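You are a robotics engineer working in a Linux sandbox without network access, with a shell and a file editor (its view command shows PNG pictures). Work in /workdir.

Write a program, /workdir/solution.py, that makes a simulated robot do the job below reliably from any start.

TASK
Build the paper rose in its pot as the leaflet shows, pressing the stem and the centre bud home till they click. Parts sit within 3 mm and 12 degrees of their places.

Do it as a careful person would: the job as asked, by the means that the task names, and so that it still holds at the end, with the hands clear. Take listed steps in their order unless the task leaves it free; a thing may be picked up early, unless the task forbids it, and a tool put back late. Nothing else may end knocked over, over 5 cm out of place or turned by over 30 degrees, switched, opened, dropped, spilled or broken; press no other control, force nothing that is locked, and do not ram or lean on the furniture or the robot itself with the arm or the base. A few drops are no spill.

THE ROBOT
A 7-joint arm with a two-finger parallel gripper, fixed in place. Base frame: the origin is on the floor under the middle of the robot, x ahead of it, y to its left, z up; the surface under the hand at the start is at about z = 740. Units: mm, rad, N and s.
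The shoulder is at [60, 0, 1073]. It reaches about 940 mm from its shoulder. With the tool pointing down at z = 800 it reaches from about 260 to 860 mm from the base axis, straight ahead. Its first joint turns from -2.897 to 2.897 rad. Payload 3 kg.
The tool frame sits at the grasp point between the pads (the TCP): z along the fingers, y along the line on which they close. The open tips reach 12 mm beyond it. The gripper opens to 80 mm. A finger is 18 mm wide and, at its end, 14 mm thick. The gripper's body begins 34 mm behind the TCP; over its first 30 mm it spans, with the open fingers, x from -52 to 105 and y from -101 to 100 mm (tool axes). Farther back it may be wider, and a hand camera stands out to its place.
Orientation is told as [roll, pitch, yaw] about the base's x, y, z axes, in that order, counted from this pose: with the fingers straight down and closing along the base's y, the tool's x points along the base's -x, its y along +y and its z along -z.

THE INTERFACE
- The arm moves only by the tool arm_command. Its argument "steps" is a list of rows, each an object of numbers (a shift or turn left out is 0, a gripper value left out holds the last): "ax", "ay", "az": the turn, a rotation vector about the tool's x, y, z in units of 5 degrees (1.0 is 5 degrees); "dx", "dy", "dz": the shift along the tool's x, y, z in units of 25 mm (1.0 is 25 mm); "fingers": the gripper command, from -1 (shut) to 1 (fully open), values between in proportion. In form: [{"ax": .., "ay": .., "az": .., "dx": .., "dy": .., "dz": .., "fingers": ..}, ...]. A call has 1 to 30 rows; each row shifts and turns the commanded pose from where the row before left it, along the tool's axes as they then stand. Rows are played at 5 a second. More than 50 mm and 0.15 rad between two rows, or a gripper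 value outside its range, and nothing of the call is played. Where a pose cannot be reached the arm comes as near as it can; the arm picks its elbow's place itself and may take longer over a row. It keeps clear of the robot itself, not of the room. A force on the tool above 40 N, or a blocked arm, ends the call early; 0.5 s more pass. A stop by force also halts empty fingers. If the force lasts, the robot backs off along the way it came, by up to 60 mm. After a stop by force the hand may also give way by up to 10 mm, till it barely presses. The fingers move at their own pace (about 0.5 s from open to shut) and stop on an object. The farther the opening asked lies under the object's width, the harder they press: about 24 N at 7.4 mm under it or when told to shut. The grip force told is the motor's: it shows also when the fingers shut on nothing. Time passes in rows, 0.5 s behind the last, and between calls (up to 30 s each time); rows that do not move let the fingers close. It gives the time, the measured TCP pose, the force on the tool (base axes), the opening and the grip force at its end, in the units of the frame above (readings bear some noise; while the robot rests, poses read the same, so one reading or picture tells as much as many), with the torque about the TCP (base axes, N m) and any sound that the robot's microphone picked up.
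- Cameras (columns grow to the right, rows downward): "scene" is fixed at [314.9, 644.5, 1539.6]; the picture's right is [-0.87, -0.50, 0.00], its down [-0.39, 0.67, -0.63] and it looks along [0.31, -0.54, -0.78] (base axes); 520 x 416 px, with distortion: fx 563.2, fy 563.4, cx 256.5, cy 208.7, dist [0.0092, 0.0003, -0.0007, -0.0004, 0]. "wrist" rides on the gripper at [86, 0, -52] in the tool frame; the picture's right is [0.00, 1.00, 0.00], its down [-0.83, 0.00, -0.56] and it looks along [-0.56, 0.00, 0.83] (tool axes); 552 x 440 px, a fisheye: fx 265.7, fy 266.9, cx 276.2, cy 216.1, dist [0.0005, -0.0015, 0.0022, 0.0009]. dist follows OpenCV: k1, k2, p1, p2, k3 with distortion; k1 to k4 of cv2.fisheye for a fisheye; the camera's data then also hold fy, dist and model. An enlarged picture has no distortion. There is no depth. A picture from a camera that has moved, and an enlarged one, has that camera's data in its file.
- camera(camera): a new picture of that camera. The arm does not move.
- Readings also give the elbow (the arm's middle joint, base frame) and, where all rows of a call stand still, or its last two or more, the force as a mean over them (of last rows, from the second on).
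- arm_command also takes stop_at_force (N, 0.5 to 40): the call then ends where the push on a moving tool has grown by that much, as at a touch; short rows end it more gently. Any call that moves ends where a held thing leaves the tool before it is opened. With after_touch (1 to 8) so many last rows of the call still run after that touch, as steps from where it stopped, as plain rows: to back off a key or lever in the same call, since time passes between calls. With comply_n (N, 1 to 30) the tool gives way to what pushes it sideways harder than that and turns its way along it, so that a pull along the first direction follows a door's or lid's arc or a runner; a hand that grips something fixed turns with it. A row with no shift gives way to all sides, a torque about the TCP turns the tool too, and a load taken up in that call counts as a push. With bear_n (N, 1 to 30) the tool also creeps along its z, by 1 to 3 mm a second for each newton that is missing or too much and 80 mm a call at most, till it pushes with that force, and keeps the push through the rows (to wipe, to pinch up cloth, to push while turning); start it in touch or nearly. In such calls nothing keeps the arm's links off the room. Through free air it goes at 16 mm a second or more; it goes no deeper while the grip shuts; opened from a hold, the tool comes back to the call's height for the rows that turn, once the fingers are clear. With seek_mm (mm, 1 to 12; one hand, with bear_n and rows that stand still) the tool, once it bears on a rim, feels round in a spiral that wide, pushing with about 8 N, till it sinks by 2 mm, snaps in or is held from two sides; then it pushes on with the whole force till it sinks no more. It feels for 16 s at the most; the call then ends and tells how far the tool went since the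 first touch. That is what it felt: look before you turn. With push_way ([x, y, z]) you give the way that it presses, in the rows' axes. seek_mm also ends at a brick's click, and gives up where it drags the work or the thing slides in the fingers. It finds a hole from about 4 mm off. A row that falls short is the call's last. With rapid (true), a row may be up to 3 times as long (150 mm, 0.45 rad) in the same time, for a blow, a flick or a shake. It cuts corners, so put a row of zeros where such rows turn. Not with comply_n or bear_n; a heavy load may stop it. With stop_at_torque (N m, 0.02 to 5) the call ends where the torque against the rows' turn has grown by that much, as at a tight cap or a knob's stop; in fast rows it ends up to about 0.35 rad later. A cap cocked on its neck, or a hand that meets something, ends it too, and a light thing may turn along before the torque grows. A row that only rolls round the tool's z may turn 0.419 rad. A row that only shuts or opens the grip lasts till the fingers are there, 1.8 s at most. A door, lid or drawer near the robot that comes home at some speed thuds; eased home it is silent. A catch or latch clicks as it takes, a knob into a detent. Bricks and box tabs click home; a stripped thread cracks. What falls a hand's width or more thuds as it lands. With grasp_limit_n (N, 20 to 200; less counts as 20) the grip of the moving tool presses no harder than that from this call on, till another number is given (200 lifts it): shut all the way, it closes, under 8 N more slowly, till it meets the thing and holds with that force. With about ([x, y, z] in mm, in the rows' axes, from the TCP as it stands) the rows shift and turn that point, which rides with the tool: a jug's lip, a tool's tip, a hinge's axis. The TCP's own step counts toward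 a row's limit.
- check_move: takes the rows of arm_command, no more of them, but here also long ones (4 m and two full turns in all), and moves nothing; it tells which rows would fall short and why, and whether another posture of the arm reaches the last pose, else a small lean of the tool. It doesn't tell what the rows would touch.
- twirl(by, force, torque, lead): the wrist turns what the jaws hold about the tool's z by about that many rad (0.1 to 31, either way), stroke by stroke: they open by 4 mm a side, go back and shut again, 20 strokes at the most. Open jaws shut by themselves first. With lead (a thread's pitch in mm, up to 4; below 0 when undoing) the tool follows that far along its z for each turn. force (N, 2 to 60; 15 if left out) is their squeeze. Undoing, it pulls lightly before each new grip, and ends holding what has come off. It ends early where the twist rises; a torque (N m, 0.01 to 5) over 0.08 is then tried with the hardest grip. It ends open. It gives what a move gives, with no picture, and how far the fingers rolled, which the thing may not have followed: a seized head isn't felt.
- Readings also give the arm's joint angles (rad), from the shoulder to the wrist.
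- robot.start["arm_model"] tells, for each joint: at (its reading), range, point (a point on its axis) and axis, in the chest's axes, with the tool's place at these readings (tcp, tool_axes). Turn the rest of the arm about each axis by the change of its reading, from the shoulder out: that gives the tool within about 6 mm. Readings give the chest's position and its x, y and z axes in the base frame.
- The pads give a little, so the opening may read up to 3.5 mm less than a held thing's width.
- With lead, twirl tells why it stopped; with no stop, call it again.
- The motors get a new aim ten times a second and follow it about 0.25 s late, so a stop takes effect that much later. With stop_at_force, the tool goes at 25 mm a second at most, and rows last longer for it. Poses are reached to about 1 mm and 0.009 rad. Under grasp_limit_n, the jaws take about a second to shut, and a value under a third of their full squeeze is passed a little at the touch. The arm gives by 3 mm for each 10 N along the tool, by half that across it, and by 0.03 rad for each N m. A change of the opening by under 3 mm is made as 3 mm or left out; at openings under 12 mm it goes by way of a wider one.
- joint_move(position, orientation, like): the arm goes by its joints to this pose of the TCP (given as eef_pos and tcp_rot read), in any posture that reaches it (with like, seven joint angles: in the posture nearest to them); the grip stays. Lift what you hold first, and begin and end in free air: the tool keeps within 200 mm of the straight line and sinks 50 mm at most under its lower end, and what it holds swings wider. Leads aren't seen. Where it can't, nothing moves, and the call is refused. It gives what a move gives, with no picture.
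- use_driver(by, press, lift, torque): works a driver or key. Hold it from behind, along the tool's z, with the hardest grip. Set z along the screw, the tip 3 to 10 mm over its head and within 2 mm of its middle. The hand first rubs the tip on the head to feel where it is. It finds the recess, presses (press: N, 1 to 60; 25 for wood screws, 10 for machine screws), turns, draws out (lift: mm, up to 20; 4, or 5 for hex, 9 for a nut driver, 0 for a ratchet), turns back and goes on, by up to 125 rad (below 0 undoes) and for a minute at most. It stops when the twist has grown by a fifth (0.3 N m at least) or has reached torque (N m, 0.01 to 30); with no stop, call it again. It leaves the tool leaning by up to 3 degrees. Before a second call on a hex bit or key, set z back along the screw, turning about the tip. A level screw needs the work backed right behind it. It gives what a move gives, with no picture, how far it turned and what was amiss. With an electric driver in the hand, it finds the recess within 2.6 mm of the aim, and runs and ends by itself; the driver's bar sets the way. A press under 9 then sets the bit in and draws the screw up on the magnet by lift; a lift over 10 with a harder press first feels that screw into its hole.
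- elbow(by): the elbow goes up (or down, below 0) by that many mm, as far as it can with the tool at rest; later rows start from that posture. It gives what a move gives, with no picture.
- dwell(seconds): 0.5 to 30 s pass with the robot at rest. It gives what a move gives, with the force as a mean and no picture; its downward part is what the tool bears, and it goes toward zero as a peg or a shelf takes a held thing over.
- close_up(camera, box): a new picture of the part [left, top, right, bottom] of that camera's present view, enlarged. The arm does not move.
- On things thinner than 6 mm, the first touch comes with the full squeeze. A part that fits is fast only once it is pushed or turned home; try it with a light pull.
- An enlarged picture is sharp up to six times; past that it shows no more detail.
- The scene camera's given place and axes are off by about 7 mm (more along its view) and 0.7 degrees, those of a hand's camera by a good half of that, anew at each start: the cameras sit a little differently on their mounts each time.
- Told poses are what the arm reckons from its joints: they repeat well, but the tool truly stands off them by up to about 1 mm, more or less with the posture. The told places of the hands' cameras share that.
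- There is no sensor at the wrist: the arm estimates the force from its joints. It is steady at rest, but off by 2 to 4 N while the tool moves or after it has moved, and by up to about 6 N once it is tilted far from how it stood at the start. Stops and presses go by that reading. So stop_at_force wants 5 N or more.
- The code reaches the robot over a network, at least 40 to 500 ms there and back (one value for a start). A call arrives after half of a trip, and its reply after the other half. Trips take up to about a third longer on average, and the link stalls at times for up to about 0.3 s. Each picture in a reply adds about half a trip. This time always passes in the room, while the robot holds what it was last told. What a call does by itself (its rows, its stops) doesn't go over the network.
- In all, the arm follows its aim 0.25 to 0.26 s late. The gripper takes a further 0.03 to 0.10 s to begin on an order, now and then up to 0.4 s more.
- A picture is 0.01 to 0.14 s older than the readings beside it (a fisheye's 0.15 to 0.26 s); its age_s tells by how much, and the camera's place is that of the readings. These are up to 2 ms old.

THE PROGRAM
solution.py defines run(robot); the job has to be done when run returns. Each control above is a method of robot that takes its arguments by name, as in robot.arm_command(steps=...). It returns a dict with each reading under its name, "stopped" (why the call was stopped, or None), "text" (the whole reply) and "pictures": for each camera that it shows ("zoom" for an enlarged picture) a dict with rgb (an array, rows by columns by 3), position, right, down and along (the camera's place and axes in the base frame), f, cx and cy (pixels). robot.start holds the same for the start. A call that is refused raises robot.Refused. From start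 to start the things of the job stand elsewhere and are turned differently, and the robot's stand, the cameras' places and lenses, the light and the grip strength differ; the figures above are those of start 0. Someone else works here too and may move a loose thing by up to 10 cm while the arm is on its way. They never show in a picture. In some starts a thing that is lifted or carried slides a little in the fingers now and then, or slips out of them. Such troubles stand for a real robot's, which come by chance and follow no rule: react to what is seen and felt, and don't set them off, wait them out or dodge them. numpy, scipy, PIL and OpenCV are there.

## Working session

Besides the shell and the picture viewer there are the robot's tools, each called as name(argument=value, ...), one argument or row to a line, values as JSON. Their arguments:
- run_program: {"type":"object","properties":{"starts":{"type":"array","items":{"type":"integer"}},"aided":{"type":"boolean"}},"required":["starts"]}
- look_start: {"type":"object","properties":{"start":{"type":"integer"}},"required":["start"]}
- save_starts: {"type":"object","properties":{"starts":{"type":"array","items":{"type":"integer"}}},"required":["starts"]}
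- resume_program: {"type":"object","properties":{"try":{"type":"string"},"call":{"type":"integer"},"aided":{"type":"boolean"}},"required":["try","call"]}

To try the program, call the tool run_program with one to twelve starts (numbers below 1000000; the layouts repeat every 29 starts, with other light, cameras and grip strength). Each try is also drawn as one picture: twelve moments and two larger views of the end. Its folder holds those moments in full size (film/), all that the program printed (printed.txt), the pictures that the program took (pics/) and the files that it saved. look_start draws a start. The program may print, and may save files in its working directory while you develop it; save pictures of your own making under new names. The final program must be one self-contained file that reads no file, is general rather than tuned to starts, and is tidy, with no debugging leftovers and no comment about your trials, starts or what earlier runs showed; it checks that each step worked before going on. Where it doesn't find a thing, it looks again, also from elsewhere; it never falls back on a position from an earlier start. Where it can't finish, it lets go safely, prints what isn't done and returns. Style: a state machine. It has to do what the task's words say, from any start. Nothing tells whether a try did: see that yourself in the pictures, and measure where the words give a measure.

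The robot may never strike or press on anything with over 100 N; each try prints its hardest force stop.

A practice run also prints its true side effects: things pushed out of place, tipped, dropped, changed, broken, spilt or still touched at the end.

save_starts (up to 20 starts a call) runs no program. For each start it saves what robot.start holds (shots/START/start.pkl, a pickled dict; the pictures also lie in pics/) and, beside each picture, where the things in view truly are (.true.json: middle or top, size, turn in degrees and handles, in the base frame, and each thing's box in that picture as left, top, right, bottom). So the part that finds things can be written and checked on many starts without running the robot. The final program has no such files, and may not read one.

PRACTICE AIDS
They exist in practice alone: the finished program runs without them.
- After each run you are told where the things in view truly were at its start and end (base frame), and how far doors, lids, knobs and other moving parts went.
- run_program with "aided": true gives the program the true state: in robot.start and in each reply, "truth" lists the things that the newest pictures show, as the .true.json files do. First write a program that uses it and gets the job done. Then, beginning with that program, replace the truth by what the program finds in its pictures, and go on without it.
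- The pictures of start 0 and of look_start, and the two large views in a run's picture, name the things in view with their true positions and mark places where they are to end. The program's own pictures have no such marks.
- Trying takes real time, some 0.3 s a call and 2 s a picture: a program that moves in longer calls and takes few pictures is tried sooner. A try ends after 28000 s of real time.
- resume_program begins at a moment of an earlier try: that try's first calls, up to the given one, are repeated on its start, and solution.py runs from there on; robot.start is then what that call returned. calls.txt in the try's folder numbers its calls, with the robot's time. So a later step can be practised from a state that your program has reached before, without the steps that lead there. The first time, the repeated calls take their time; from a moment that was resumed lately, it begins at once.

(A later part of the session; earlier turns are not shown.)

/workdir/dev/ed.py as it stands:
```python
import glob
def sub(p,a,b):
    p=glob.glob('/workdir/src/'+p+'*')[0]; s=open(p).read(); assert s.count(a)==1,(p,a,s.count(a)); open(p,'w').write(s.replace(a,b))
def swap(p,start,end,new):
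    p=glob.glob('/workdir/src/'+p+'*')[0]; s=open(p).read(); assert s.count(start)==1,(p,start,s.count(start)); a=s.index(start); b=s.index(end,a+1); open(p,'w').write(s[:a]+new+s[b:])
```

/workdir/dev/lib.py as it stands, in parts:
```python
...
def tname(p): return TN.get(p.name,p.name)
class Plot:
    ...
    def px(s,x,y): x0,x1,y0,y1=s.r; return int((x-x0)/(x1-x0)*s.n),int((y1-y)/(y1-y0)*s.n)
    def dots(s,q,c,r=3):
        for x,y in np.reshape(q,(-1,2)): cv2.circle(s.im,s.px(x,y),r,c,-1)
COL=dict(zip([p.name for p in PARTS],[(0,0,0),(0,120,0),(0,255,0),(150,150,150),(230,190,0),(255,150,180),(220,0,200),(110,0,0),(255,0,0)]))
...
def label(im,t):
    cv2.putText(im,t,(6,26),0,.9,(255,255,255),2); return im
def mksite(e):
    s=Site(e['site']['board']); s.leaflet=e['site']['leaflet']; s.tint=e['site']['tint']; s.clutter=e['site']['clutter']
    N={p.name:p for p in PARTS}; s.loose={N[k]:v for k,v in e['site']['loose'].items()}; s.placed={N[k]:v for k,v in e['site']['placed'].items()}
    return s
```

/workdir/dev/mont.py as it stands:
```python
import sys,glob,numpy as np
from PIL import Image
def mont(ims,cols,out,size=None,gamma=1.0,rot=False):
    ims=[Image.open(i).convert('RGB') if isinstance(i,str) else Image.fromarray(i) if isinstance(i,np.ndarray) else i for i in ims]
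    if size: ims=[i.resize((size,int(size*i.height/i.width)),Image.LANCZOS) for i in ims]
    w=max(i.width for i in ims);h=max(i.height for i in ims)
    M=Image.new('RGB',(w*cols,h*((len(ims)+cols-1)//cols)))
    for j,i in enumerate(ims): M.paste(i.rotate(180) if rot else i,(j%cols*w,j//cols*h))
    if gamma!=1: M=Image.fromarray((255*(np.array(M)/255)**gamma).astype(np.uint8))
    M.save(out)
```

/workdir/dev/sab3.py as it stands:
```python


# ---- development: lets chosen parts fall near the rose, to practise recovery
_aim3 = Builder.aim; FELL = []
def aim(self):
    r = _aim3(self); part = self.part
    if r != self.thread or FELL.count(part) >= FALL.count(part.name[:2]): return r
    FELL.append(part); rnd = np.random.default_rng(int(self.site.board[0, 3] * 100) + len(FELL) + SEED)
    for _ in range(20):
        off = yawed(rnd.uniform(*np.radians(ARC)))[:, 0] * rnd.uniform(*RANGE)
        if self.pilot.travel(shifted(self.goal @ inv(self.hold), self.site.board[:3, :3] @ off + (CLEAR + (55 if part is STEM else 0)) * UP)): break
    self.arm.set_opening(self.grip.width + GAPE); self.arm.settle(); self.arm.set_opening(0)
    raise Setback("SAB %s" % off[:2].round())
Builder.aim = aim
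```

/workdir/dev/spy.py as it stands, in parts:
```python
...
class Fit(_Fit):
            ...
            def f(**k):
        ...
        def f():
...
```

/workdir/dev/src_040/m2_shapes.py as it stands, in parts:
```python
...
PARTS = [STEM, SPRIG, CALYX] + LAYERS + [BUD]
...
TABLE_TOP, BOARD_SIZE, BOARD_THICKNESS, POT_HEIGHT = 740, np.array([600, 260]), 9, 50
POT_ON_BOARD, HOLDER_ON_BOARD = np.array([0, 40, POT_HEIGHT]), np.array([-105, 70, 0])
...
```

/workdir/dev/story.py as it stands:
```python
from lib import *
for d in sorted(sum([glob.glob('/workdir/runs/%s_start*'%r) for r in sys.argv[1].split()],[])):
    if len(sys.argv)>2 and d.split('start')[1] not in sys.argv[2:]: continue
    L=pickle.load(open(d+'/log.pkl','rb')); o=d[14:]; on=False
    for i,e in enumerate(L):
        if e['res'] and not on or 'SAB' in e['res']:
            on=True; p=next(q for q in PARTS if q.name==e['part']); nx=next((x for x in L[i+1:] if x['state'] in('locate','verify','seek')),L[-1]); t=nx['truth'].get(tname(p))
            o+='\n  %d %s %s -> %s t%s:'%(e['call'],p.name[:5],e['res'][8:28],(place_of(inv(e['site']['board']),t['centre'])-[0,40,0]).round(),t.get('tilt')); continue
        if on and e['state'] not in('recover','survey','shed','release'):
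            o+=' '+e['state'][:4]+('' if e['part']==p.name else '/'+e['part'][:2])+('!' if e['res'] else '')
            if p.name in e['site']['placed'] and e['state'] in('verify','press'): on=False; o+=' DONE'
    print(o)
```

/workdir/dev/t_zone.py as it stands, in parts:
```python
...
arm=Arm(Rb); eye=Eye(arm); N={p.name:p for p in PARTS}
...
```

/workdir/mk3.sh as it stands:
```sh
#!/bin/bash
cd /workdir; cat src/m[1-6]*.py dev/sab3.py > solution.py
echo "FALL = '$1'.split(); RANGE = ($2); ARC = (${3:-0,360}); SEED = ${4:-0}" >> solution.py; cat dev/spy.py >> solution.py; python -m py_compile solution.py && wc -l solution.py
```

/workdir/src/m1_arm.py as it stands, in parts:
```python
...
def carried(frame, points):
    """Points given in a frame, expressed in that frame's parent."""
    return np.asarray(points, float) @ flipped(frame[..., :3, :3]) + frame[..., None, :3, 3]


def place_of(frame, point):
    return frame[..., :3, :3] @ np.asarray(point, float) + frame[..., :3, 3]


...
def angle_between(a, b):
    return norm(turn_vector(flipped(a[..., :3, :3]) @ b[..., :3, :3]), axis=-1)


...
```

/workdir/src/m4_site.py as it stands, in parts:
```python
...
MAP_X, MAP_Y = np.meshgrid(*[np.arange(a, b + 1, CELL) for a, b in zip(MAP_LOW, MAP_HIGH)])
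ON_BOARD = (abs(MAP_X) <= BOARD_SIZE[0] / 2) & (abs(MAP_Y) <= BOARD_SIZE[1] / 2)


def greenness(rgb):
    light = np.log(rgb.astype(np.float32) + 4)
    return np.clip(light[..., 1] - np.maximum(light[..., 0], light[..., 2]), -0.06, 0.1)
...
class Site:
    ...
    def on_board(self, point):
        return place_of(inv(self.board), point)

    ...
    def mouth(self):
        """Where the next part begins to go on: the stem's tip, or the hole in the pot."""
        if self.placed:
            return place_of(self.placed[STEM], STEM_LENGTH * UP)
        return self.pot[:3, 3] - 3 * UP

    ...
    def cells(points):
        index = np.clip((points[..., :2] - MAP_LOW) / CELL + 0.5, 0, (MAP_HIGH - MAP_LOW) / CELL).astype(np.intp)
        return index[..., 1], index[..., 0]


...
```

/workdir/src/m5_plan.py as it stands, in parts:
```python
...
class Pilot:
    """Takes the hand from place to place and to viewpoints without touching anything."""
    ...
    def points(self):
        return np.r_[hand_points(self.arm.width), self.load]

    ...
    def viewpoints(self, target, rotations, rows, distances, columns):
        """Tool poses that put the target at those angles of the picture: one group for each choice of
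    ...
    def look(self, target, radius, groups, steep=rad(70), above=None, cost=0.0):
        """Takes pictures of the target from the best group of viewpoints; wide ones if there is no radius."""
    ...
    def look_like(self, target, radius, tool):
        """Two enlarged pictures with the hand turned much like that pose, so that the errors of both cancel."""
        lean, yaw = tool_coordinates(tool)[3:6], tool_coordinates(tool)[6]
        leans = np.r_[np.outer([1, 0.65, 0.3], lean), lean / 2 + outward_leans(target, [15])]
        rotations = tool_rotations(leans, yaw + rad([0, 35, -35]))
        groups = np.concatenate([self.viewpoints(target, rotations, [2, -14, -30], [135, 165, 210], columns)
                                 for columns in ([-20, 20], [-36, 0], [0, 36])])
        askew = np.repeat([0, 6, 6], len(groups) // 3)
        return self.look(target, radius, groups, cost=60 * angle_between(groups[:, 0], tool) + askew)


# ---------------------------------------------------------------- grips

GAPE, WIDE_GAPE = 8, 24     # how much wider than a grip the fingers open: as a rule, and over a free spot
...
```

```bash
cd /workdir/dev; cp -r ../src src_043; python - <<'E'
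from ed import *
sub('m5','''        groups = np.concatenate([self.viewpoints(target, rotations, [2, -14, -30], [135, 165, 210], columns)
                                 for columns in ([-20, 20], [-36, 0], [0, 36])])
        askew = np.repeat([0, 6, 6], len(groups) // 3)
        return self.look(target, radius, groups, cost=60 * angle_between(groups[:, 0], tool) + askew)
''','''        groups = np.concatenate([self.viewpoints(target, rotations, [2, -14, -30], [135, 165, 210], columns)
                                 for columns in ([-20, 20], [-33, 33], [-36, 0], [0, 36])])
        cost = 60 * angle_between(groups[:, 0], tool) + np.repeat([0, 0, 6, 6], len(groups) // 4)
        if len(self.load):
            under = self.site.cells(self.site.on_board(place_of(groups, self.load.mean(0))))
            cost += K * CRAMPED[under].mean(1)
        return self.look(target, radius, groups, cost=cost)
''')
sub('m4','''ON_BOARD = (abs(MAP_X) <= BOARD_SIZE[0] / 2) & (abs(MAP_Y) <= BOARD_SIZE[1] / 2)
''','''ON_BOARD = (abs(MAP_X) <= BOARD_SIZE[0] / 2) & (abs(MAP_Y) <= BOARD_SIZE[1] / 2)
ASIDE = np.hypot(MAP_X - POT_ON_BOARD[0], np.minimum(MAP_Y - POT_ON_BOARD[1], 0))
CRAMPED = np.maximum(100 - ASIDE, 0) + np.maximum(MAP_Y - 60, 0)
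K = 0.5
''')
E
cat > t_views.py <<'E'
from t_zone import *
import lib
G=lib.Pilot.look_like.__globals__; ims=[]
cases=[]
for d in sorted(glob.glob('/workdir/runs/03[89]_start*')+glob.glob('/workdir/runs/040_start*'))[::2]:
    L=pickle.load(open(d+'/log.pkl','rb'))
    cases+=[({k:v for k,v in e.items() if k!='fits'},L[i-1]['tool']) for i,e in enumerate(L) if e['state']=='aim' and e['goal'] is not None and not e['res'] and e['part'][:2] in('st','le','ca','cr','re','ce')]
for K in map(float,sys.argv[1:]):
    G['K']=K; P=Plot(-2,2,-1.5,2.5,600); cv2.circle(P.im,P.px(0,.4),int(.46*150),(0,0,0),1); stats=[]
    for e,t0 in cases:
        s=mksite(e); p=N[e['part']]; pl=Pilot(arm,eye,s); pl.load=carried(e['hold'],p.shape.points[::5]); arm.aim=t0; arm.width=e['width']; T=[]
        pl.travel=lambda t,room=None:T.append(t) or True; eye.zoom=lambda *a:0; tool=e['goal']@inv(e['hold'])
        pl.look_like(s.mouth(),22,tool)
        for t in T:
            P.dots(s.on_board(place_of(t@e['hold'],p.shape.middle))[:2]/100,COL[p.name]); r=place_of(inv(t@eye.mount),s.mouth())
            stats.append((round(np.degrees(np.arcsin(abs(r[0])/norm(r)))),round(np.degrees(np.arctan2(r[1],r[2]))),round(norm(r)),int(round(np.degrees(angle_between(t,tool))/15)*15)))
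    from collections import Counter; print(K,Counter(stats).most_common(9)); ims.append(P.im)
mont(ims,len(ims),'/tmp/m.png')
E
OMP_NUM_THREADS=1 timeout 570 python t_views.py 0.3 0.5
```

```text
Traceback (most recent call last):
  File "/workdir/dev/t_views.py", line 13, in <module>
    pl.look_like(s.mouth(),22,tool)
    ~~~~~~~~~~~~^^^^^^^^^^^^^^^^^^^
  File "/workdir/src/m5_plan.py", line 143, in look_like
    under = self.site.cells(self.site.on_board(place_of(groups, self.load.mean(0))))
                            ~~~~~~~~~~~~~~~~~~^^^^^^^^^^^^^^^^^^^^^^^^^^^^^^^^^^^^^
  File "/workdir/src/m4_site.py", line 260, in on_board
    return place_of(inv(self.board), point)
  File "/workdir/src/m1_arm.py", line 67, in place_of
    return frame[..., :3, :3] @ np.asarray(point, float) + frame[..., :3, 3]
           ~~~~~~~~~~~~~~~~~~~^~~~~~~~~~~~~~~~~~~~~~~~~~
ValueError: matmul: Input operand 1 has a mismatch in its core dimension 0, with gufunc signature (n?,k),(k,m?)->(n?,m?) (size 2 is different from 3)
```

View /tmp/m.png

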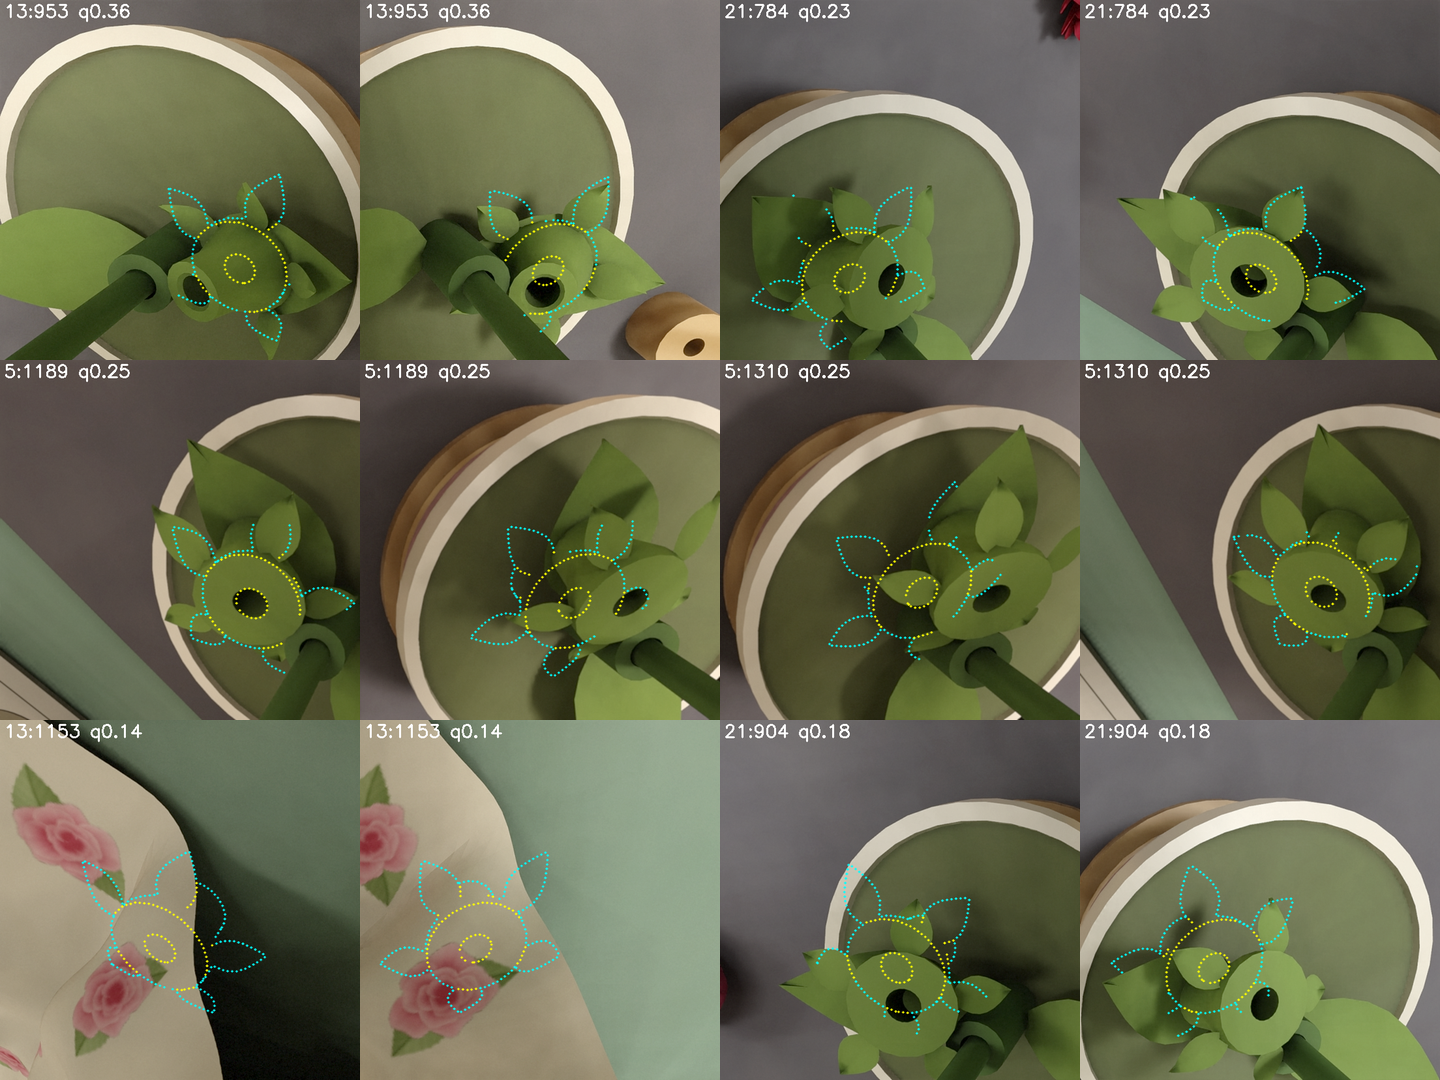

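```bash
cd /workdir; cp dev/src_043/m*.py src/; rm dev/t_views.py; grep -c CRAMPED src/*.py; ./mk3.sh "st le ca wh pa re ce" "70,105" "40,140" 5
```

```text
src/m1_arm.py:0
src/m2_shapes.py:0
src/m3_fit.py:0
src/m4_site.py:0
src/m5_plan.py:0
src/m6_build.py:0
2219 solution.py
```

run_program(
  starts=[0,2,10,18,21,25],
  aided=true,
)

```text
start 0: the program ran to its end; ended at 991 s after 785 calls; force stops 0; side effects: none; picture: runs/044_start0/film.png
truly, at the start (base frame, mm): leaf sprig middle [686.0, 428.0, 764.0], turned -109.0 degrees; green calyx middle [460.0, 68.0, 750.0], turned -34.0 degrees; white petal layer middle [622.0, -5.0, 760.0], turned 178.0 degrees; cream petal layer middle [605.0, 373.0, 760.0], turned 100.0 degrees; pale pink petal layer middle [564.0, 282.0, 760.0], turned -62.0 degrees; deep pink petal layer middle [597.0, -76.0, 760.0], turned -47.0 degrees; red petal layer middle [693.0, 333.0, 760.0], turned 164.0 degrees; rose stem middle [687.0, 295.0, 798.0], turned -90.0 degrees; centre bud middle [569.0, 177.0, 757.0], turned -18.0 degrees; plaster-filled flower pot middle [657.0, 190.0, 774.0], turned -90.0 degrees; rose project board middle [617.0, 190.0, 754.0], turned -90.0 degrees
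truly, at the end (base frame, mm): leaf sprig middle [686.0, 428.0, 764.0], turned -109.0 degrees; green calyx middle [460.0, 68.0, 750.0], turned -34.0 degrees; white petal layer middle [622.0, -5.0, 760.0], turned 178.0 degrees; cream petal layer middle [605.0, 373.0, 760.0], turned 100.0 degrees; pale pink petal layer middle [564.0, 282.0, 760.0], turned -62.0 degrees; deep pink petal layer middle [597.0, -76.0, 760.0], turned -47.0 degrees; red petal layer middle [693.0, 333.0, 760.0], turned 164.0 degrees; rose stem middle [750.0, 242.0, 743.0], turned 180.0 degrees; centre bud middle [570.0, 179.0, 757.0], turned 67.0 degrees; rose leaflet middle [876.0, 156.0, 873.0], turned -90.0 degrees; plaster-filled flower pot middle [657.0, 190.0, 774.0], turned -90.0 degrees; rose project board middle [617.0, 190.0, 754.0], turned -90.0 degrees
stem: SAB [18. 96.]; stem: it is not where it was expected; stem: it is not where it was expected; stem: it is not where it was expected; stem: it is not where it was expected; stem: it is not where it was expected; stem: it is not where it was expected; stem: it is not where it was expected; stem: it is not where it was expected; Not done: stem, leaf sprig, calyx, white, cream,

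start 2: the program ran to its end; ended at 2755 s after 2249 calls; force stops 1, the hardest at 40 N; side effects: none; picture: runs/044_start2/film.png
truly, at the start (base frame, mm): leaf sprig middle [158.0, 723.0, 764.0], turned -41.0 degrees; green calyx middle [307.0, 783.0, 759.0], turned 87.0 degrees; white petal layer middle [431.0, 404.0, 760.0], turned 47.0 degrees; cream petal layer middle [259.0, 706.0, 760.0], turned -150.0 degrees; pale pink petal layer middle [525.0, 344.0, 760.0], turned 42.0 degrees; deep pink petal layer middle [499.0, 514.0, 760.0], turned -48.0 degrees; red petal layer middle [327.0, 582.0, 760.0], turned -86.0 degrees; rose stem middle [383.0, 730.0, 798.0], turned -45.0 degrees; centre bud middle [399.0, 696.0, 757.0], turned -97.0 degrees
truly, at the end (base frame, mm): leaf sprig middle [436.0, 635.0, 814.0], turned -45.0 degrees; green calyx middle [436.0, 637.0, 839.0], turned 99.0 degrees; white petal layer middle [505.0, 647.0, 760.0], turned -40.0 degrees; cream petal layer middle [259.0, 706.0, 760.0], turned -150.0 degrees; pale pink petal layer middle [525.0, 344.0, 760.0], turned 42.0 degrees; deep pink petal layer middle [499.0, 514.0, 760.0], turned -48.0 degrees; red petal layer middle [327.0, 582.0, 760.0], turned -86.0 degrees; rose stem middle [436.0, 634.0, 824.0], turned 107.0 degrees; centre bud middle [401.0, 488.0, 757.0], turned 145.0 degrees; plaster-filled flower pot middle [436.0, 634.0, 774.0], turned -45.0 degrees; rose project board middle [408.0, 606.0, 754.0], turned -45.0 degrees; rose leaflet middle [619.0, 761.0, 873.0], turned -47.0 degrees
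stem: SAB [46. 64.]; stem: it is not where it was expected; stem: it is not where it was expected; stem: it is not where it was expected; stem: it is not where it was expected; stem: it is not where it was expected; stem: it is not where it was expected; stem: it is not where it was expected; stem: it is not where it was expected; stem: it is not where it was expected; stem: the place where it goes on cannot be made ; stem: the place where it goes on cannot be made ; stem: the fingers did not close on it as they sh; stem: it does not go on; leaf sprig: SAB [49. 73.]; calyx: SAB [-59.  60.]; white: SAB [39. 60.]; white: it is not where it was expected; white: it is not where it was expected; white: it is not where it was expected; white: it is not where it was expected; white: it is not where it was expected; white: no viewpoint is in reach; white: it is not where it was expected; white: it is not where it was expected; white: no viewpoint is in reach; white: it is not where it was expected; white: it is not where it was expected; white: no viewpoint is in reach; white: it is not where it was expected; white: it is not where it was expected; white: no viewpoint is in reach; white: it is not where it was expected; white: it is not where it was expected; white: it is not where it was expected; white: no viewpoint is in reach; white: it is not where it was expected; Not done: white, cream, pale pink, deep pink, re

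start 10: the program ran to its end; ended at 2257 s after 1607 calls; force stops 1, the hardest at 41 N; side effects: none; picture: runs/044_start10/film.png
truly, at the start (base frame, mm): leaf sprig middle [460.0, 247.0, 752.0], turned -105.0 degrees; green calyx middle [577.0, 305.0, 759.0], turned 157.0 degrees; white petal layer middle [722.0, -173.0, 760.0], turned 152.0 degrees; cream petal layer middle [506.0, 132.0, 760.0], turned 116.0 degrees; pale pink petal layer middle [681.0, -81.0, 760.0], turned -132.0 degrees; deep pink petal layer middle [611.0, 180.0, 760.0], turned 151.0 degrees; red petal layer middle [403.0, -158.0, 751.0], turned 92.0 degrees; rose stem middle [687.0, 195.0, 798.0], turned -90.0 degrees; centre bud middle [578.0, 27.0, 757.0], turned 126.0 degrees; plaster-filled flower pot middle [657.0, 90.0, 774.0], turned -90.0 degrees; rose project board middle [617.0, 90.0, 754.0], turned -90.0 degrees; rose leaflet middle [868.0, 135.0, 873.0], turned -88.0 degrees
truly, at the end (base frame, mm): leaf sprig middle [656.0, 90.0, 814.0], turned 95.0 degrees; green calyx middle [656.0, 88.0, 839.0], turned -89.0 degrees; white petal layer middle [656.0, 90.0, 860.0], turned -162.0 degrees; cream petal layer middle [657.0, 90.0, 863.0], turned 126.0 degrees; pale pink petal layer middle [757.0, 98.0, 757.0], turned -102.0 degrees; deep pink petal layer middle [611.0, 180.0, 760.0], turned 151.0 degrees; red petal layer middle [403.0, -158.0, 751.0], turned 92.0 degrees; rose stem middle [657.0, 90.0, 824.0], turned -159.0 degrees; centre bud middle [580.0, 29.0, 757.0], turned 42.0 degrees; rose leaflet middle [868.0, 135.0, 873.0], turned -88.0 degrees; plaster-filled flower pot middle [657.0, 90.0, 774.0], turned -90.0 degrees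; rose project board middle [617.0, 90.0, 754.0], turned -90.0 degrees
stem: SAB [56. 86.]; stem: it is not where it was expected; stem: it is not where it was expected; leaf sprig: a move ended early: stopped in row 4; leaf sprig: it has shifted in the hand; calyx: SAB [-5. 81.]; white: SAB [-52.  86.]; cream: it has moved; pale pink: SAB [18. 96.]; Not done: pale pink, deep pink, red, centre bud

start 18: the program ran to its end; ended at 1658 s after 1425 calls; force stops 0; side effects: none; picture: runs/044_start18/film.png
truly, at the start (base frame, mm): leaf sprig middle [780.0, 339.0, 764.0], turned -81.0 degrees; green calyx middle [653.0, 488.0, 750.0], turned 14.0 degrees; white petal layer middle [581.0, -146.0, 760.0], turned 56.0 degrees; cream petal layer middle [571.0, 448.0, 757.0], turned -4.0 degrees; pale pink petal layer middle [570.0, 166.0, 760.0], turned 28.0 degrees; deep pink petal layer middle [459.0, 63.0, 751.0], turned 53.0 degrees; red petal layer middle [656.0, -69.0, 760.0], turned -101.0 degrees; rose stem middle [737.0, 245.0, 798.0], turned -90.0 degrees; centre bud middle [660.0, 209.0, 757.0], turned 8.0 degrees
truly, at the end (base frame, mm): leaf sprig middle [707.0, 140.0, 814.0], turned 90.0 degrees; white petal layer middle [707.0, 141.0, 860.0], turned 57.0 degrees; cream petal layer middle [707.0, 141.0, 863.0], turned -90.0 degrees; pale pink petal layer middle [707.0, 141.0, 866.0], turned 55.0 degrees; deep pink petal layer middle [707.0, 141.0, 869.0], turned 55.0 degrees; red petal layer middle [707.0, 141.0, 872.0], turned -88.0 degrees; centre bud middle [707.0, 141.0, 880.0], turned -129.0 degrees; plaster-filled flower pot middle [707.0, 140.0, 774.0], turned -90.0 degrees; rose project board middle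 [667.0, 140.0, 754.0], turned -90.0 degrees; rose leaflet middle [921.0, 83.0, 873.0], turned -87.0 degrees
stem: SAB [69. 60.]; stem: it is not where it was expected; leaf sprig: a move ended early: stopped in row 4; leaf sprig: SAB [-46.  69.]; calyx: SAB [18. 75.]; white: SAB [55. 68.]; pale pink: SAB [-66.  81.]; red: a move ended early: the held thing left the; red: SAB [-58.  56.]; red: it has shifted in the hand; centre bud: SAB [-42.  79.]; The rose is built.

start 21: the program ran to its end; ended at 1680 s after 1345 calls; force stops 0; side effects: none; picture: runs/044_start21/film.png
truly, at the start (base frame, mm): leaf sprig middle [637.0, 123.0, 764.0], turned 77.0 degrees; green calyx middle [544.0, 418.0, 759.0], turned 54.0 degrees; white petal layer middle [529.0, 5.0, 757.0], turned 116.0 degrees; cream petal layer middle [617.0, 557.0, 754.0], turned 114.0 degrees; pale pink petal layer middle [765.0, 28.0, 760.0], turned 154.0 degrees; deep pink petal layer middle [749.0, 128.0, 760.0], turned 104.0 degrees; red petal layer middle [540.0, 122.0, 760.0], turned -117.0 degrees; rose stem middle [737.0, 345.0, 798.0], turned -90.0 degrees; centre bud middle [608.0, 243.0, 757.0], turned -130.0 degrees
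truly, at the end (base frame, mm): leaf sprig middle [707.0, 240.0, 814.0], turned -90.0 degrees; green calyx middle [707.0, 238.0, 839.0], turned -91.0 degrees; white petal layer middle [783.0, 251.0, 760.0], turned 26.0 degrees; cream petal layer middle [617.0, 557.0, 754.0], turned 114.0 degrees; pale pink petal layer middle [765.0, 28.0, 760.0], turned 154.0 degrees; deep pink petal layer middle [749.0, 128.0, 760.0], turned 104.0 degrees; red petal layer middle [540.0, 122.0, 760.0], turned -117.0 degrees; rose stem middle [707.0, 240.0, 824.0], turned 150.0 degrees; centre bud middle [609.0, 242.0, 757.0], turned -46.0 degrees; plaster-filled flower pot middle [707.0, 240.0, 774.0], turned -90.0 degrees; rose leaflet middle [951.0, 198.0, 873.0], turned -95.0 degrees; rose project board middle [667.0, 240.0, 754.0], turned -90.0 degrees
stem: SAB [-39.  61.]; stem: it is not where it was expected; leaf sprig: SAB [19. 77.]; calyx: SAB [-42.  81.]; white: SAB [23. 86.]; white: it is not where it was expected; white: it is not where it was expected; white: it is not where it was expected; white: it is not where it was expected; white: it is not where it was expected; white: it is not where it was expected; white: no viewpoint is in reach; white: it is not where it was expected; white: no viewpoint is in reach; white: no viewpoint is in reach; white: it is not where it was expected; white: no viewpoint is in reach; white: it is not where it was expected; white: it is not where it was expected; white: it is not where it was expected; white: no viewpoint is in reach; white: it is not where it was expected; white: it is not where it was expected; white: no viewpoint is in reach; white: it is not where it was expected; Not done: white, cream, pale pink, deep pink, re

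start 25: the program ran to its end; ended at 1112 s after 914 calls; force stops 0; side effects: none; picture: runs/044_start25/film.png
truly, at the start (base frame, mm): leaf sprig middle [707.0, 373.0, 764.0], turned 41.0 degrees; green calyx middle [495.0, 264.0, 759.0], turned -2.0 degrees; white petal layer middle [705.0, -138.0, 760.0], turned -146.0 degrees; cream petal layer middle [605.0, 298.0, 760.0], turned -79.0 degrees; pale pink petal layer middle [705.0, -6.0, 760.0], turned 16.0 degrees; deep pink petal layer middle [539.0, -99.0, 760.0], turned -57.0 degrees; red petal layer middle [541.0, 328.0, 760.0], turned -134.0 degrees; rose stem middle [687.0, 245.0, 798.0], turned -90.0 degrees; centre bud middle [564.0, 166.0, 757.0], turned 32.0 degrees
truly, at the end (base frame, mm): leaf sprig middle [707.0, 373.0, 764.0], turned 41.0 degrees; green calyx middle [495.0, 264.0, 759.0], turned -2.0 degrees; white petal layer middle [705.0, -138.0, 760.0], turned -146.0 degrees; cream petal layer middle [605.0, 298.0, 760.0], turned -79.0 degrees; pale pink petal layer middle [705.0, -6.0, 760.0], turned 16.0 degrees; deep pink petal layer middle [539.0, -99.0, 760.0], turned -57.0 degrees; red petal layer middle [541.0, 328.0, 760.0], turned -134.0 degrees; rose stem middle [750.0, 56.0, 743.0], turned 0.0 degrees; centre bud middle [565.0, 164.0, 757.0], turned -54.0 degrees; plaster-filled flower pot middle [657.0, 140.0, 774.0], turned -90.0 degrees; rose leaflet middle [905.0, 95.0, 873.0], turned -86.0 degrees; rose project board middle [617.0, 140.0, 754.0], turned -90.0 degrees
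stem: SAB [12. 84.]; stem: it is not where it was expected; stem: it is not where it was expected; stem: it is not where it was expected; stem: it can neither be gripped nor pushed into ; stem: it is not where it was expected; stem: it is not where it was expected; stem: it is not where it was expected; stem: it is not where it was expected; stem: it is not where it was expected; stem: it is not where it was expected; stem: it is not where it was expected; stem: it is not where it was expected; stem: it is not where it was expected; stem: it is not where it was expected; stem: it is not where it was expected; stem: it is not where it was expected; stem: it is not where it was expected; stem: it is not where it was expected; stem: it is not where it was expected; Not done: stem, leaf sprig, calyx, white, cream,
```

```bash
cd /workdir/dev; export OMP_NUM_THREADS=1; python story.py 044 | cut -c1-420; python - <<'E'
from lib import *
ims=[]
for n,st in ((0,'stem'),(25,'stem'),(2,'stem'),(2,'white'),(21,'white'),(10,'pale ')):
    L=pickle.load(open('/workdir/runs/044_start%d/log.pkl'%n,'rb'))
    i=next(i for i,e in enumerate(L) if 'SAB' in e['res'] and e['part'].startswith(st)); c=next(e['call'] for e in L[i:] if e['state']=='survey')
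    fs=[f for f in sorted(glob.glob('/workdir/runs/044_start%d/pics/*_wrist.png'%n),key=lambda f:int(f.split('/')[-1].split('_')[0])) if int(f.split('/')[-1].split('_')[0])>c]
    ims.append(label(cv2.imread(fs[1])[140:380,130:430,::-1].copy(),'%d'%n))
mont(ims,3,'/tmp/m.png',size=480,gamma=.8)
E
```

```text
044_start0
  73 stem SAB [18. 96.] -> [-39.  95.  -6.] t90: loca! seek loca! find cali loca reac swee loca reac swee loca reac swee loca reac swee loca reac swee loca reac swee loca reac swee loca reac swee loca reac swee loca reac swee loca reac swee loca reac swee seek loca! seek loca! seek loca! find cali seek loca! seek loca! seek loca! give fini
044_start10
  68 stem SAB [56. 86.] -> [77. 37.  3.] t90: loca! seek loca reac swee seek loca! find cali loca reac swee loca reac swee loca reac swee loca reac swee loca reac gras insp aim thre push veri DONE
  502 leaf  a move ended early:  -> [-1. -1. 65.] t0: insp aim thre! insp aim thre veri nudg veri DONE
  627 calyx SAB [-5. 81.] -> [-5. 83. 10.] t0: loca veri/le loca reac swee loca reac gras insp aim thre veri DONE
  789 white SAB [-52.  86.] -> [-52.  84.  11.] t0: loca veri/le veri/ca loca reac gras insp aim thre veri DONE
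  907 cream it has moved -> [-16. -90.  11.] t0: loca reac gras insp aim thre veri DONE
  1034 pale  SAB [18. 96.] -> [17. 99.  8.] t24: loca veri/wh veri/cr loca reac swee loca reac swee loca reac swee loca reac swee loca reac swee loca reac swee loca reac swee loca reac swee loca reac swee loca reac swee loca reac swee loca reac swee loca reac swee loca reac swee loca reac swee loca reac swee loca reac swee loca reac swee loca reac swee loca reac swee give fini
044_start18
  71 stem SAB [69. 60.] -> [69. 61. 49.] t0: loca! seek loca reac gras insp aim thre push veri DONE
  227 leaf  a move ended early:  -> [-199.   75.   15.] t0: loca reac gras insp
  270 leaf  SAB [-46.  69.] -> [-47.  70.  15.] t0: loca reac gras insp aim thre veri DONE
  387 calyx SAB [18. 75.] -> [18. 73. 10.] t0: loca veri/le loca reac gras insp aim thre veri DONE
  519 white SAB [55. 68.] -> [54. 68. 11.] t0: loca veri/le veri/ca loca reac gras insp aim thre veri DONE
  711 pale  SAB [-66.  81.] -> [-67.  82.  11.] t0: loca veri/wh veri/cr loca reac gras insp aim thre veri DONE
  908 red p a move ended early:  -> [70. 37. 11.] t180: loca veri/wh veri/cr veri/pa veri/de loca reac gras insp aim put_ loca reac gras insp
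  1036 red p SAB [-58.  56.] -> [-58.  57.  11.] t0: loca veri/wh veri/cr veri/pa veri/de loca reac gras insp aim thre! put_ loca reac gras insp aim thre veri DONE
  1278 centr SAB [-42.  79.] -> [-39.  78.  15.] t0: loca veri/wh veri/cr veri/pa veri/de veri/re loca reac gras insp aim thre veri revi pres DONE
044_start2
  75 stem SAB [46. 64.] -> [52.  6.  3.] t90: loca! seek loca! find cali loca! loca! seek loca! find cali loca reac swee loca! loca reac swee loca reac swee loca! seek loca reac swee seek loca reac swee seek loca! find cali loca! loca reac gras insp aim! insp aim! put_ loca reac gras! loca reac gras insp aim thre! insp aim thre push pres veri DONE
  1110 leaf  SAB [49. 73.] -> [51. 71. 15.] t0: loca reac gras insp aim thre veri DONE
  1236 calyx SAB [-59.  60.] -> [ 93. -78.  10.] t48: loca veri/le nudg/le veri/le loca reac gras insp aim thre veri DONE
  1393 white SAB [39. 60.] -> [41. 57. 11.] t0: loca! seek loca! find cali loca! loca! seek loca! find cali loca! loca! seek loca! find cali loca! loca! seek loca! find cali loca! loca! seek loca! find cali loca! loca! seek loca! find cali loca! loca! seek loca! give fini
044_start21
  75 stem SAB [-39.  61.] -> [-39.  61.  49.] t0: loca! seek loca reac gras insp aim thre push pres veri DONE
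  231 leaf  SAB [19. 77.] -> [20. 78. 15.] t0: loca reac gras insp aim thre veri DONE
  349 calyx SAB [-42.  81.] -> [-43.  82.  10.] t0: loca veri/le loca reac gras insp aim thre veri DONE
  480 white SAB [23. 86.] -> [-10.  76.  11.] t180: loca! seek loca! find cali loca! loca! seek loca! find cali loca! loca! seek loca! find cali loca! loca! seek loca! find cali loca! loca! seek loca! find cali loca! loca! seek loca! find cali loca! loca! seek loca! give fini
044_start25
  68 stem SAB [12. 84.] -> [ 60. 103.   0.] t98: loca! seek loca reac swee seek loca! find cali loca! loca reac swee! seek loca! find cali loca! loca! seek loca! find cali loca! loca! seek loca! find cali loca! seek loca! seek loca! find cali loca! seek loca! seek loca! find cali loca! seek loca! give fini
```

View /tmp/m.png

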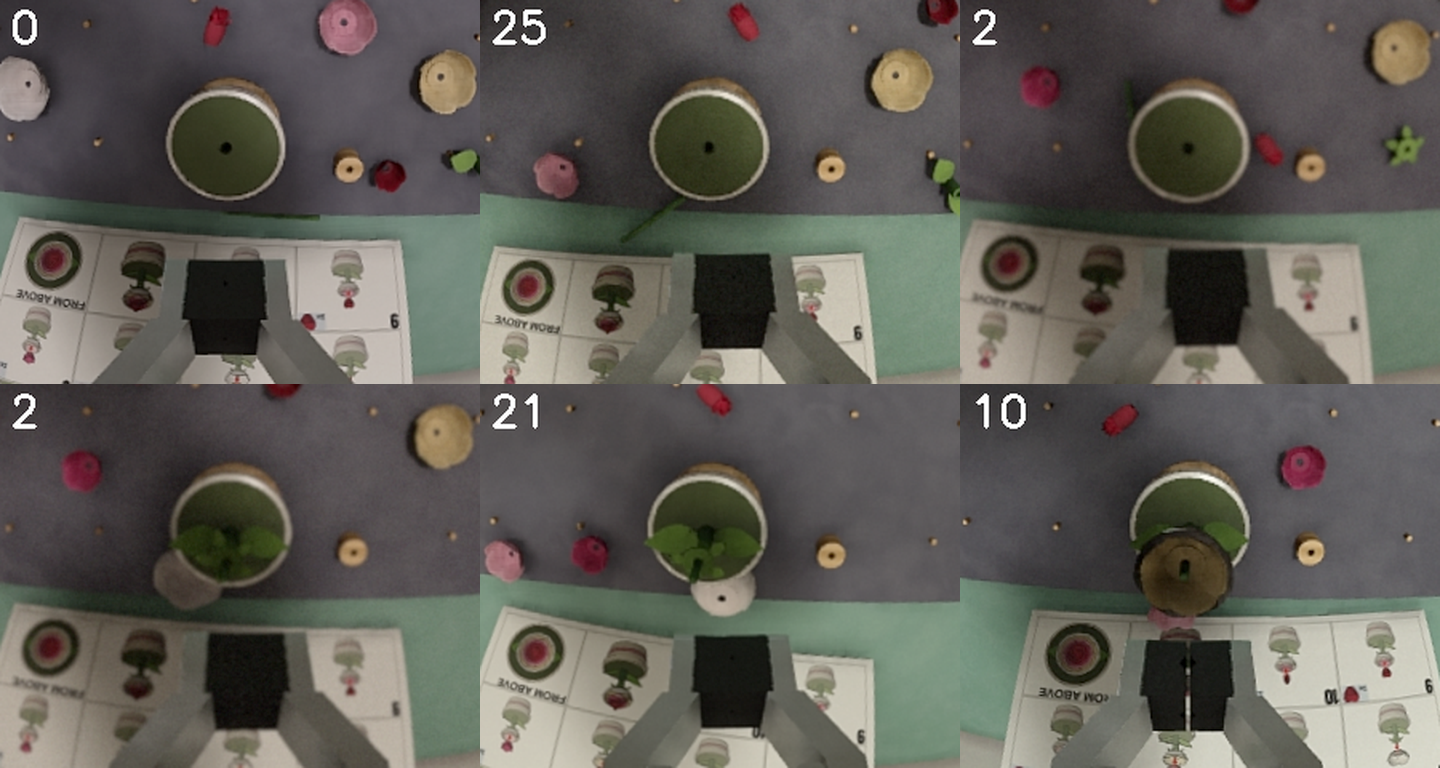

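```bash
cd /workdir/dev; export OMP_NUM_THREADS=1; cat > sw.py <<'E'
from lib import *
for a in sys.argv[2:]:
    n,c0,c1=map(int,a.split(':')); d='/workdir/runs/%s_start%d/'%(sys.argv[1],n)
    L=pickle.load(open(d+'log.pkl','rb')); J=pickle.load(open(d+'joints.pkl','rb')); print(n,'leaflet',L[-1]['site']['leaflet'].round().ravel())
    for i,e in enumerate(L):
        if c0<=e['call']<c1 and e['state']=='sweep' and not e['res']:
            p=next(q for q in PARTS if q.name==e['part']); B=inv(e['site']['board']); F=B@e['site']['loose'][p.name]; js=[j for j in J if e['call']<j[0]<=L[i+1]['call']]
            a,b=[place_of(B,j[2]) for j in js[-3:-1]]; t=L[i+2]['truth'][tname(p)]
            print(' ',e['call'],'part',place_of(F,p.shape.middle).round(),'axis',F[:3,2].round(1),'tcp',a.round(),'push',(b-a).round(),'w%.0f'%e['width'],'lean',(B@e['tool'])[:3,2].round(1),'->',place_of(B,t['centre']).round())
E
python sw.py 044 0:0:420 10:1034:1260 25:0:400 2:0:700 10:0:400; grep -B1 -A1 'force on the tool\|above 40\|stopped in row.*force' ../runs/044_start2/trace.txt ../runs/044_start10/trace.txt | grep -v 'changed by' | cut -c1-200 | head; grep -n 'stopped' ../runs/044_start{2,10}/trace.txt | grep -v 'changed by' | cut -c1-220
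```

```text
0 leaflet [-172.  158.  244.  159.]
  194 part [-40. 135.  -6.] axis [-1.   0.  -0.1] tcp [-24. 155.  34.] push [-61.  -1.  -0.] w80 lean [-0.4  0.2 -0.9] -> [-39. 135.  -6.]
  222 part [-39. 135.  -5.] axis [-1.  0. -0.] tcp [-23. 155.  35.] push [-59.  -0.   0.] w80 lean [-0.4  0.3 -0.9] -> [-39. 135.  -6.]
  250 part [-39. 136.  -6.] axis [-1.  0.  0.] tcp [-22. 157.  33.] push [-70.   1.   0.] w80 lean [-0.4  0.2 -0.9] -> [-39. 135.  -6.]
  278 part [-37. 135.  -5.] axis [-1.  0. -0.] tcp [-21. 154.  36.] push [-70.   1.  -1.] w80 lean [-0.4  0.3 -0.9] -> [-39. 135.  -6.]
  306 part [-39. 136.  -6.] axis [-1.  0. -0.] tcp [-23. 157.  33.] push [-70.   1.  -0.] w80 lean [-0.4  0.3 -0.9] -> [-39. 135.  -6.]
  334 part [-40. 135.  -7.] axis [-1.   0.  -0.1] tcp [-20. 156.  34.] push [-70.   1.  -2.] w80 lean [-0.4  0.3 -0.9] -> [-39. 135.  -6.]
  362 part [-39. 135.  -4.] axis [-1.  0. -0.] tcp [-17. 155.  34.] push [-71.   1.  -0.] w80 lean [-0.4  0.2 -0.9] -> [-39. 135.  -6.]
  390 part [-39. 135.  -6.] axis [-1.  0.  0.] tcp [-22. 156.  34.] push [-70.   1.  -1.] w80 lean [-0.4  0.2 -0.9] -> [-39. 135.  -6.]
  418 part [-40. 135.  -5.] axis [-1.  0. -0.] tcp [-24. 152.  28.] push [-59.   0.  -1.] w80 lean [-0.3  0.2 -0.9] -> [-39. 135.  -6.]
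10 leaflet [-248.  147.  168.  156.]
  1098 part [ 18. 140.   8.] axis [0.  0.4 0.9] tcp [ 93. 158.  48.] push [-24.  -6.   1.] w80 lean [ 0.3  0.2 -0.9] -> [  3. 140.   8.]
  1128 part [  4. 140.   9.] axis [0.  0.3 0.9] tcp [-89. 135.  30.] push [19. -0. -0.] w80 lean [-0.2  0.  -1. ] -> [  4. 140.   8.]
  1155 part [  5. 140.   8.] axis [-0.   0.4  0.9] tcp [ 80. 159.  48.] push [-20.  -6.  -1.] w80 lean [ 0.3  0.2 -0.9] -> [ -8. 140.   8.]
  1181 part [ -7. 140.   8.] axis [0.  0.4 0.9] tcp [ 88. 149.  26.] push [-19.  -5.   0.] w80 lean [ 0.1  0.1 -1. ] -> [ -8. 140.   8.]
  1207 part [ -7. 140.   8.] axis [0.  0.4 0.9] tcp [ 88. 149.  27.] push [-19.  -5.   1.] w80 lean [ 0.1  0.2 -1. ] -> [ -8. 140.   8.]
  1233 part [ -7. 140.   8.] axis [0.  0.4 0.9] tcp [ 88. 149.  26.] push [-19.  -5.   0.] w80 lean [ 0.1  0.1 -1. ] -> [ -8. 140.   8.]
  1259 part [ -7. 140.   9.] axis [0.  0.4 0.9] tcp [ 88. 149.  27.] push [-19.  -6.   0.] w80 lean [ 0.1  0.1 -1. ] -> [ -8. 140.   8.]
25 leaflet [-154.  175.  260.  200.]
  132 part [ 61. 144.   0.] axis [ 0.7  0.7 -0.1] tcp [  8. 144.  11.] push [70.  0.  1.] w0 lean [-0.  0. -1.] -> [ 84. 133.  -6.]
2 leaflet [-166.  165.  246.  150.]
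  317 part [51. 46.  4.] axis [ 0.1 -1.  -0. ] tcp [63. 66. 20.] push [  5. -19.   2.] w80 lean [-0.1 -0.1 -1. ] -> [53. 40.  3.]
  394 part [52. 41.  3.] axis [ 0.1 -1.   0. ] tcp [ 43. -25.  17.] push [ 8. 29. -0.] w0 lean [-0.2  0.  -1. ] -> [75. 53.  3.]
  421 part [74. 55.  3.] axis [-0.2 -1.  -0. ] tcp [41. 88. 17.] push [ 14. -14.  -0.] w0 lean [-0.2 -0.  -1. ] -> [75. 53.  3.]
  491 part [73. 55.  4.] axis [-0.2 -1.   0. ] tcp [ 83. 118.  18.] push [ -0. -71.   2.] w0 lean [-0.1  0.1 -1. ] -> [79. 30.  3.]
  525 part [77. 31.  3.] axis [-0.2 -1.  -0. ] tcp [77. 89. 17.] push [  0. -70.   2.] w0 lean [-0.1  0.1 -1. ] -> [ 79. -37.   3.]
10 leaflet [-248.  147.  168.  156.]
  132 part [79. 77.  3.] axis [ 0.4 -0.9 -0. ] tcp [72. 85. 14.] push [ 48. -49.   0.] w80 lean [-0.  0. -1.] -> [100.  79.   3.]
  220 part [102.  80.   3.] axis [ 0.2 -1.  -0. ] tcp [ 77. 139.  17.] push [ 18. -68.   2.] w0 lean [-0.1  0.1 -1. ] -> [108.  75.   3.]
  246 part [110.  75.   3.] axis [ 0.2 -1.   0. ] tcp [ 84. 133.  17.] push [ 18. -67.   1.] w0 lean [-0.2  0.1 -1. ] -> [115.  69.   3.]
  272 part [117.  69.   3.] axis [ 0.1 -1.  -0. ] tcp [117. 129.  17.] push [  0. -50.  -1.] w0 lean [-0.1  0.2 -1. ] -> [111.  23.   3.]
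  299 part [112.  24.   3.] axis [ 0.1 -1.  -0. ] tcp [84. 72. 17.] push [ 10. -17.   1.] w0 lean [-0.1  0.1 -1. ] -> [113.  23.   3.]
../runs/044_start2/trace.txt-696 t848 reach stem cpu0.9 w14.9/0 tilt+5 [ste q0.90 -0.2,0.0,-0.3 -1,1,-0] 
../runs/044_start2/trace.txt:      call 709 {'grasp_limit_n': 20} z762.4 ['stopped in row 1: the force on the tool passed its limit at 40 N (the readings are from after the stop); the c']
../runs/044_start2/trace.txt-701 t858 grasp stem cpu0.0 w12.5/0 tilt+5  SETBACK the fingers did not close on it as they should
--
../runs/044_start2/trace.txt-1016 t1229 release stem cpu0.1 w13.9/0 tilt-96  
../runs/044_start2/trace.txt-1018 t1248 press stem cpu0.4 w0.0/28 tilt+0  
--
../runs/044_start10/trace.txt-      call 506 swing off [ 0.3  0.  -0.3 -0.  -0.   0.   0. ]
../runs/044_start10/trace.txt:      call 516 {} z950.4 ['stopped in row 4: the force on the tool passed its limit at 41 N (the readings are from after the stop); the c']
../runs/044_start10/trace.txt:502 t709 aim leaf  cpu1.6 w12.7/18 tilt-70 [tip q0.94 -0.1,0.3,0.3 -0,-0,-0] SETBACK a move ended early: stopped in row 4: the force on the tool passed its limit at 41 N 
../runs/044_start2/trace.txt:82:      call 709 {'grasp_limit_n': 20} z762.4 ['stopped in row 1: the force on the tool passed its limit at 40 N (the readings are from after the stop); the c']
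../runs/044_start10/trace.txt:74:      call 516 {} z950.4 ['stopped in row 4: the force on the tool passed its limit at 41 N (the readings are from after the stop); the c']
../runs/044_start10/trace.txt:75:502 t709 aim leaf  cpu1.6 w12.7/18 tilt-70 [tip q0.94 -0.1,0.3,0.3 -0,-0,-0] SETBACK a move ended early: stopped in row 4: the force on the tool passed its limit at 41 N (the readings are
```

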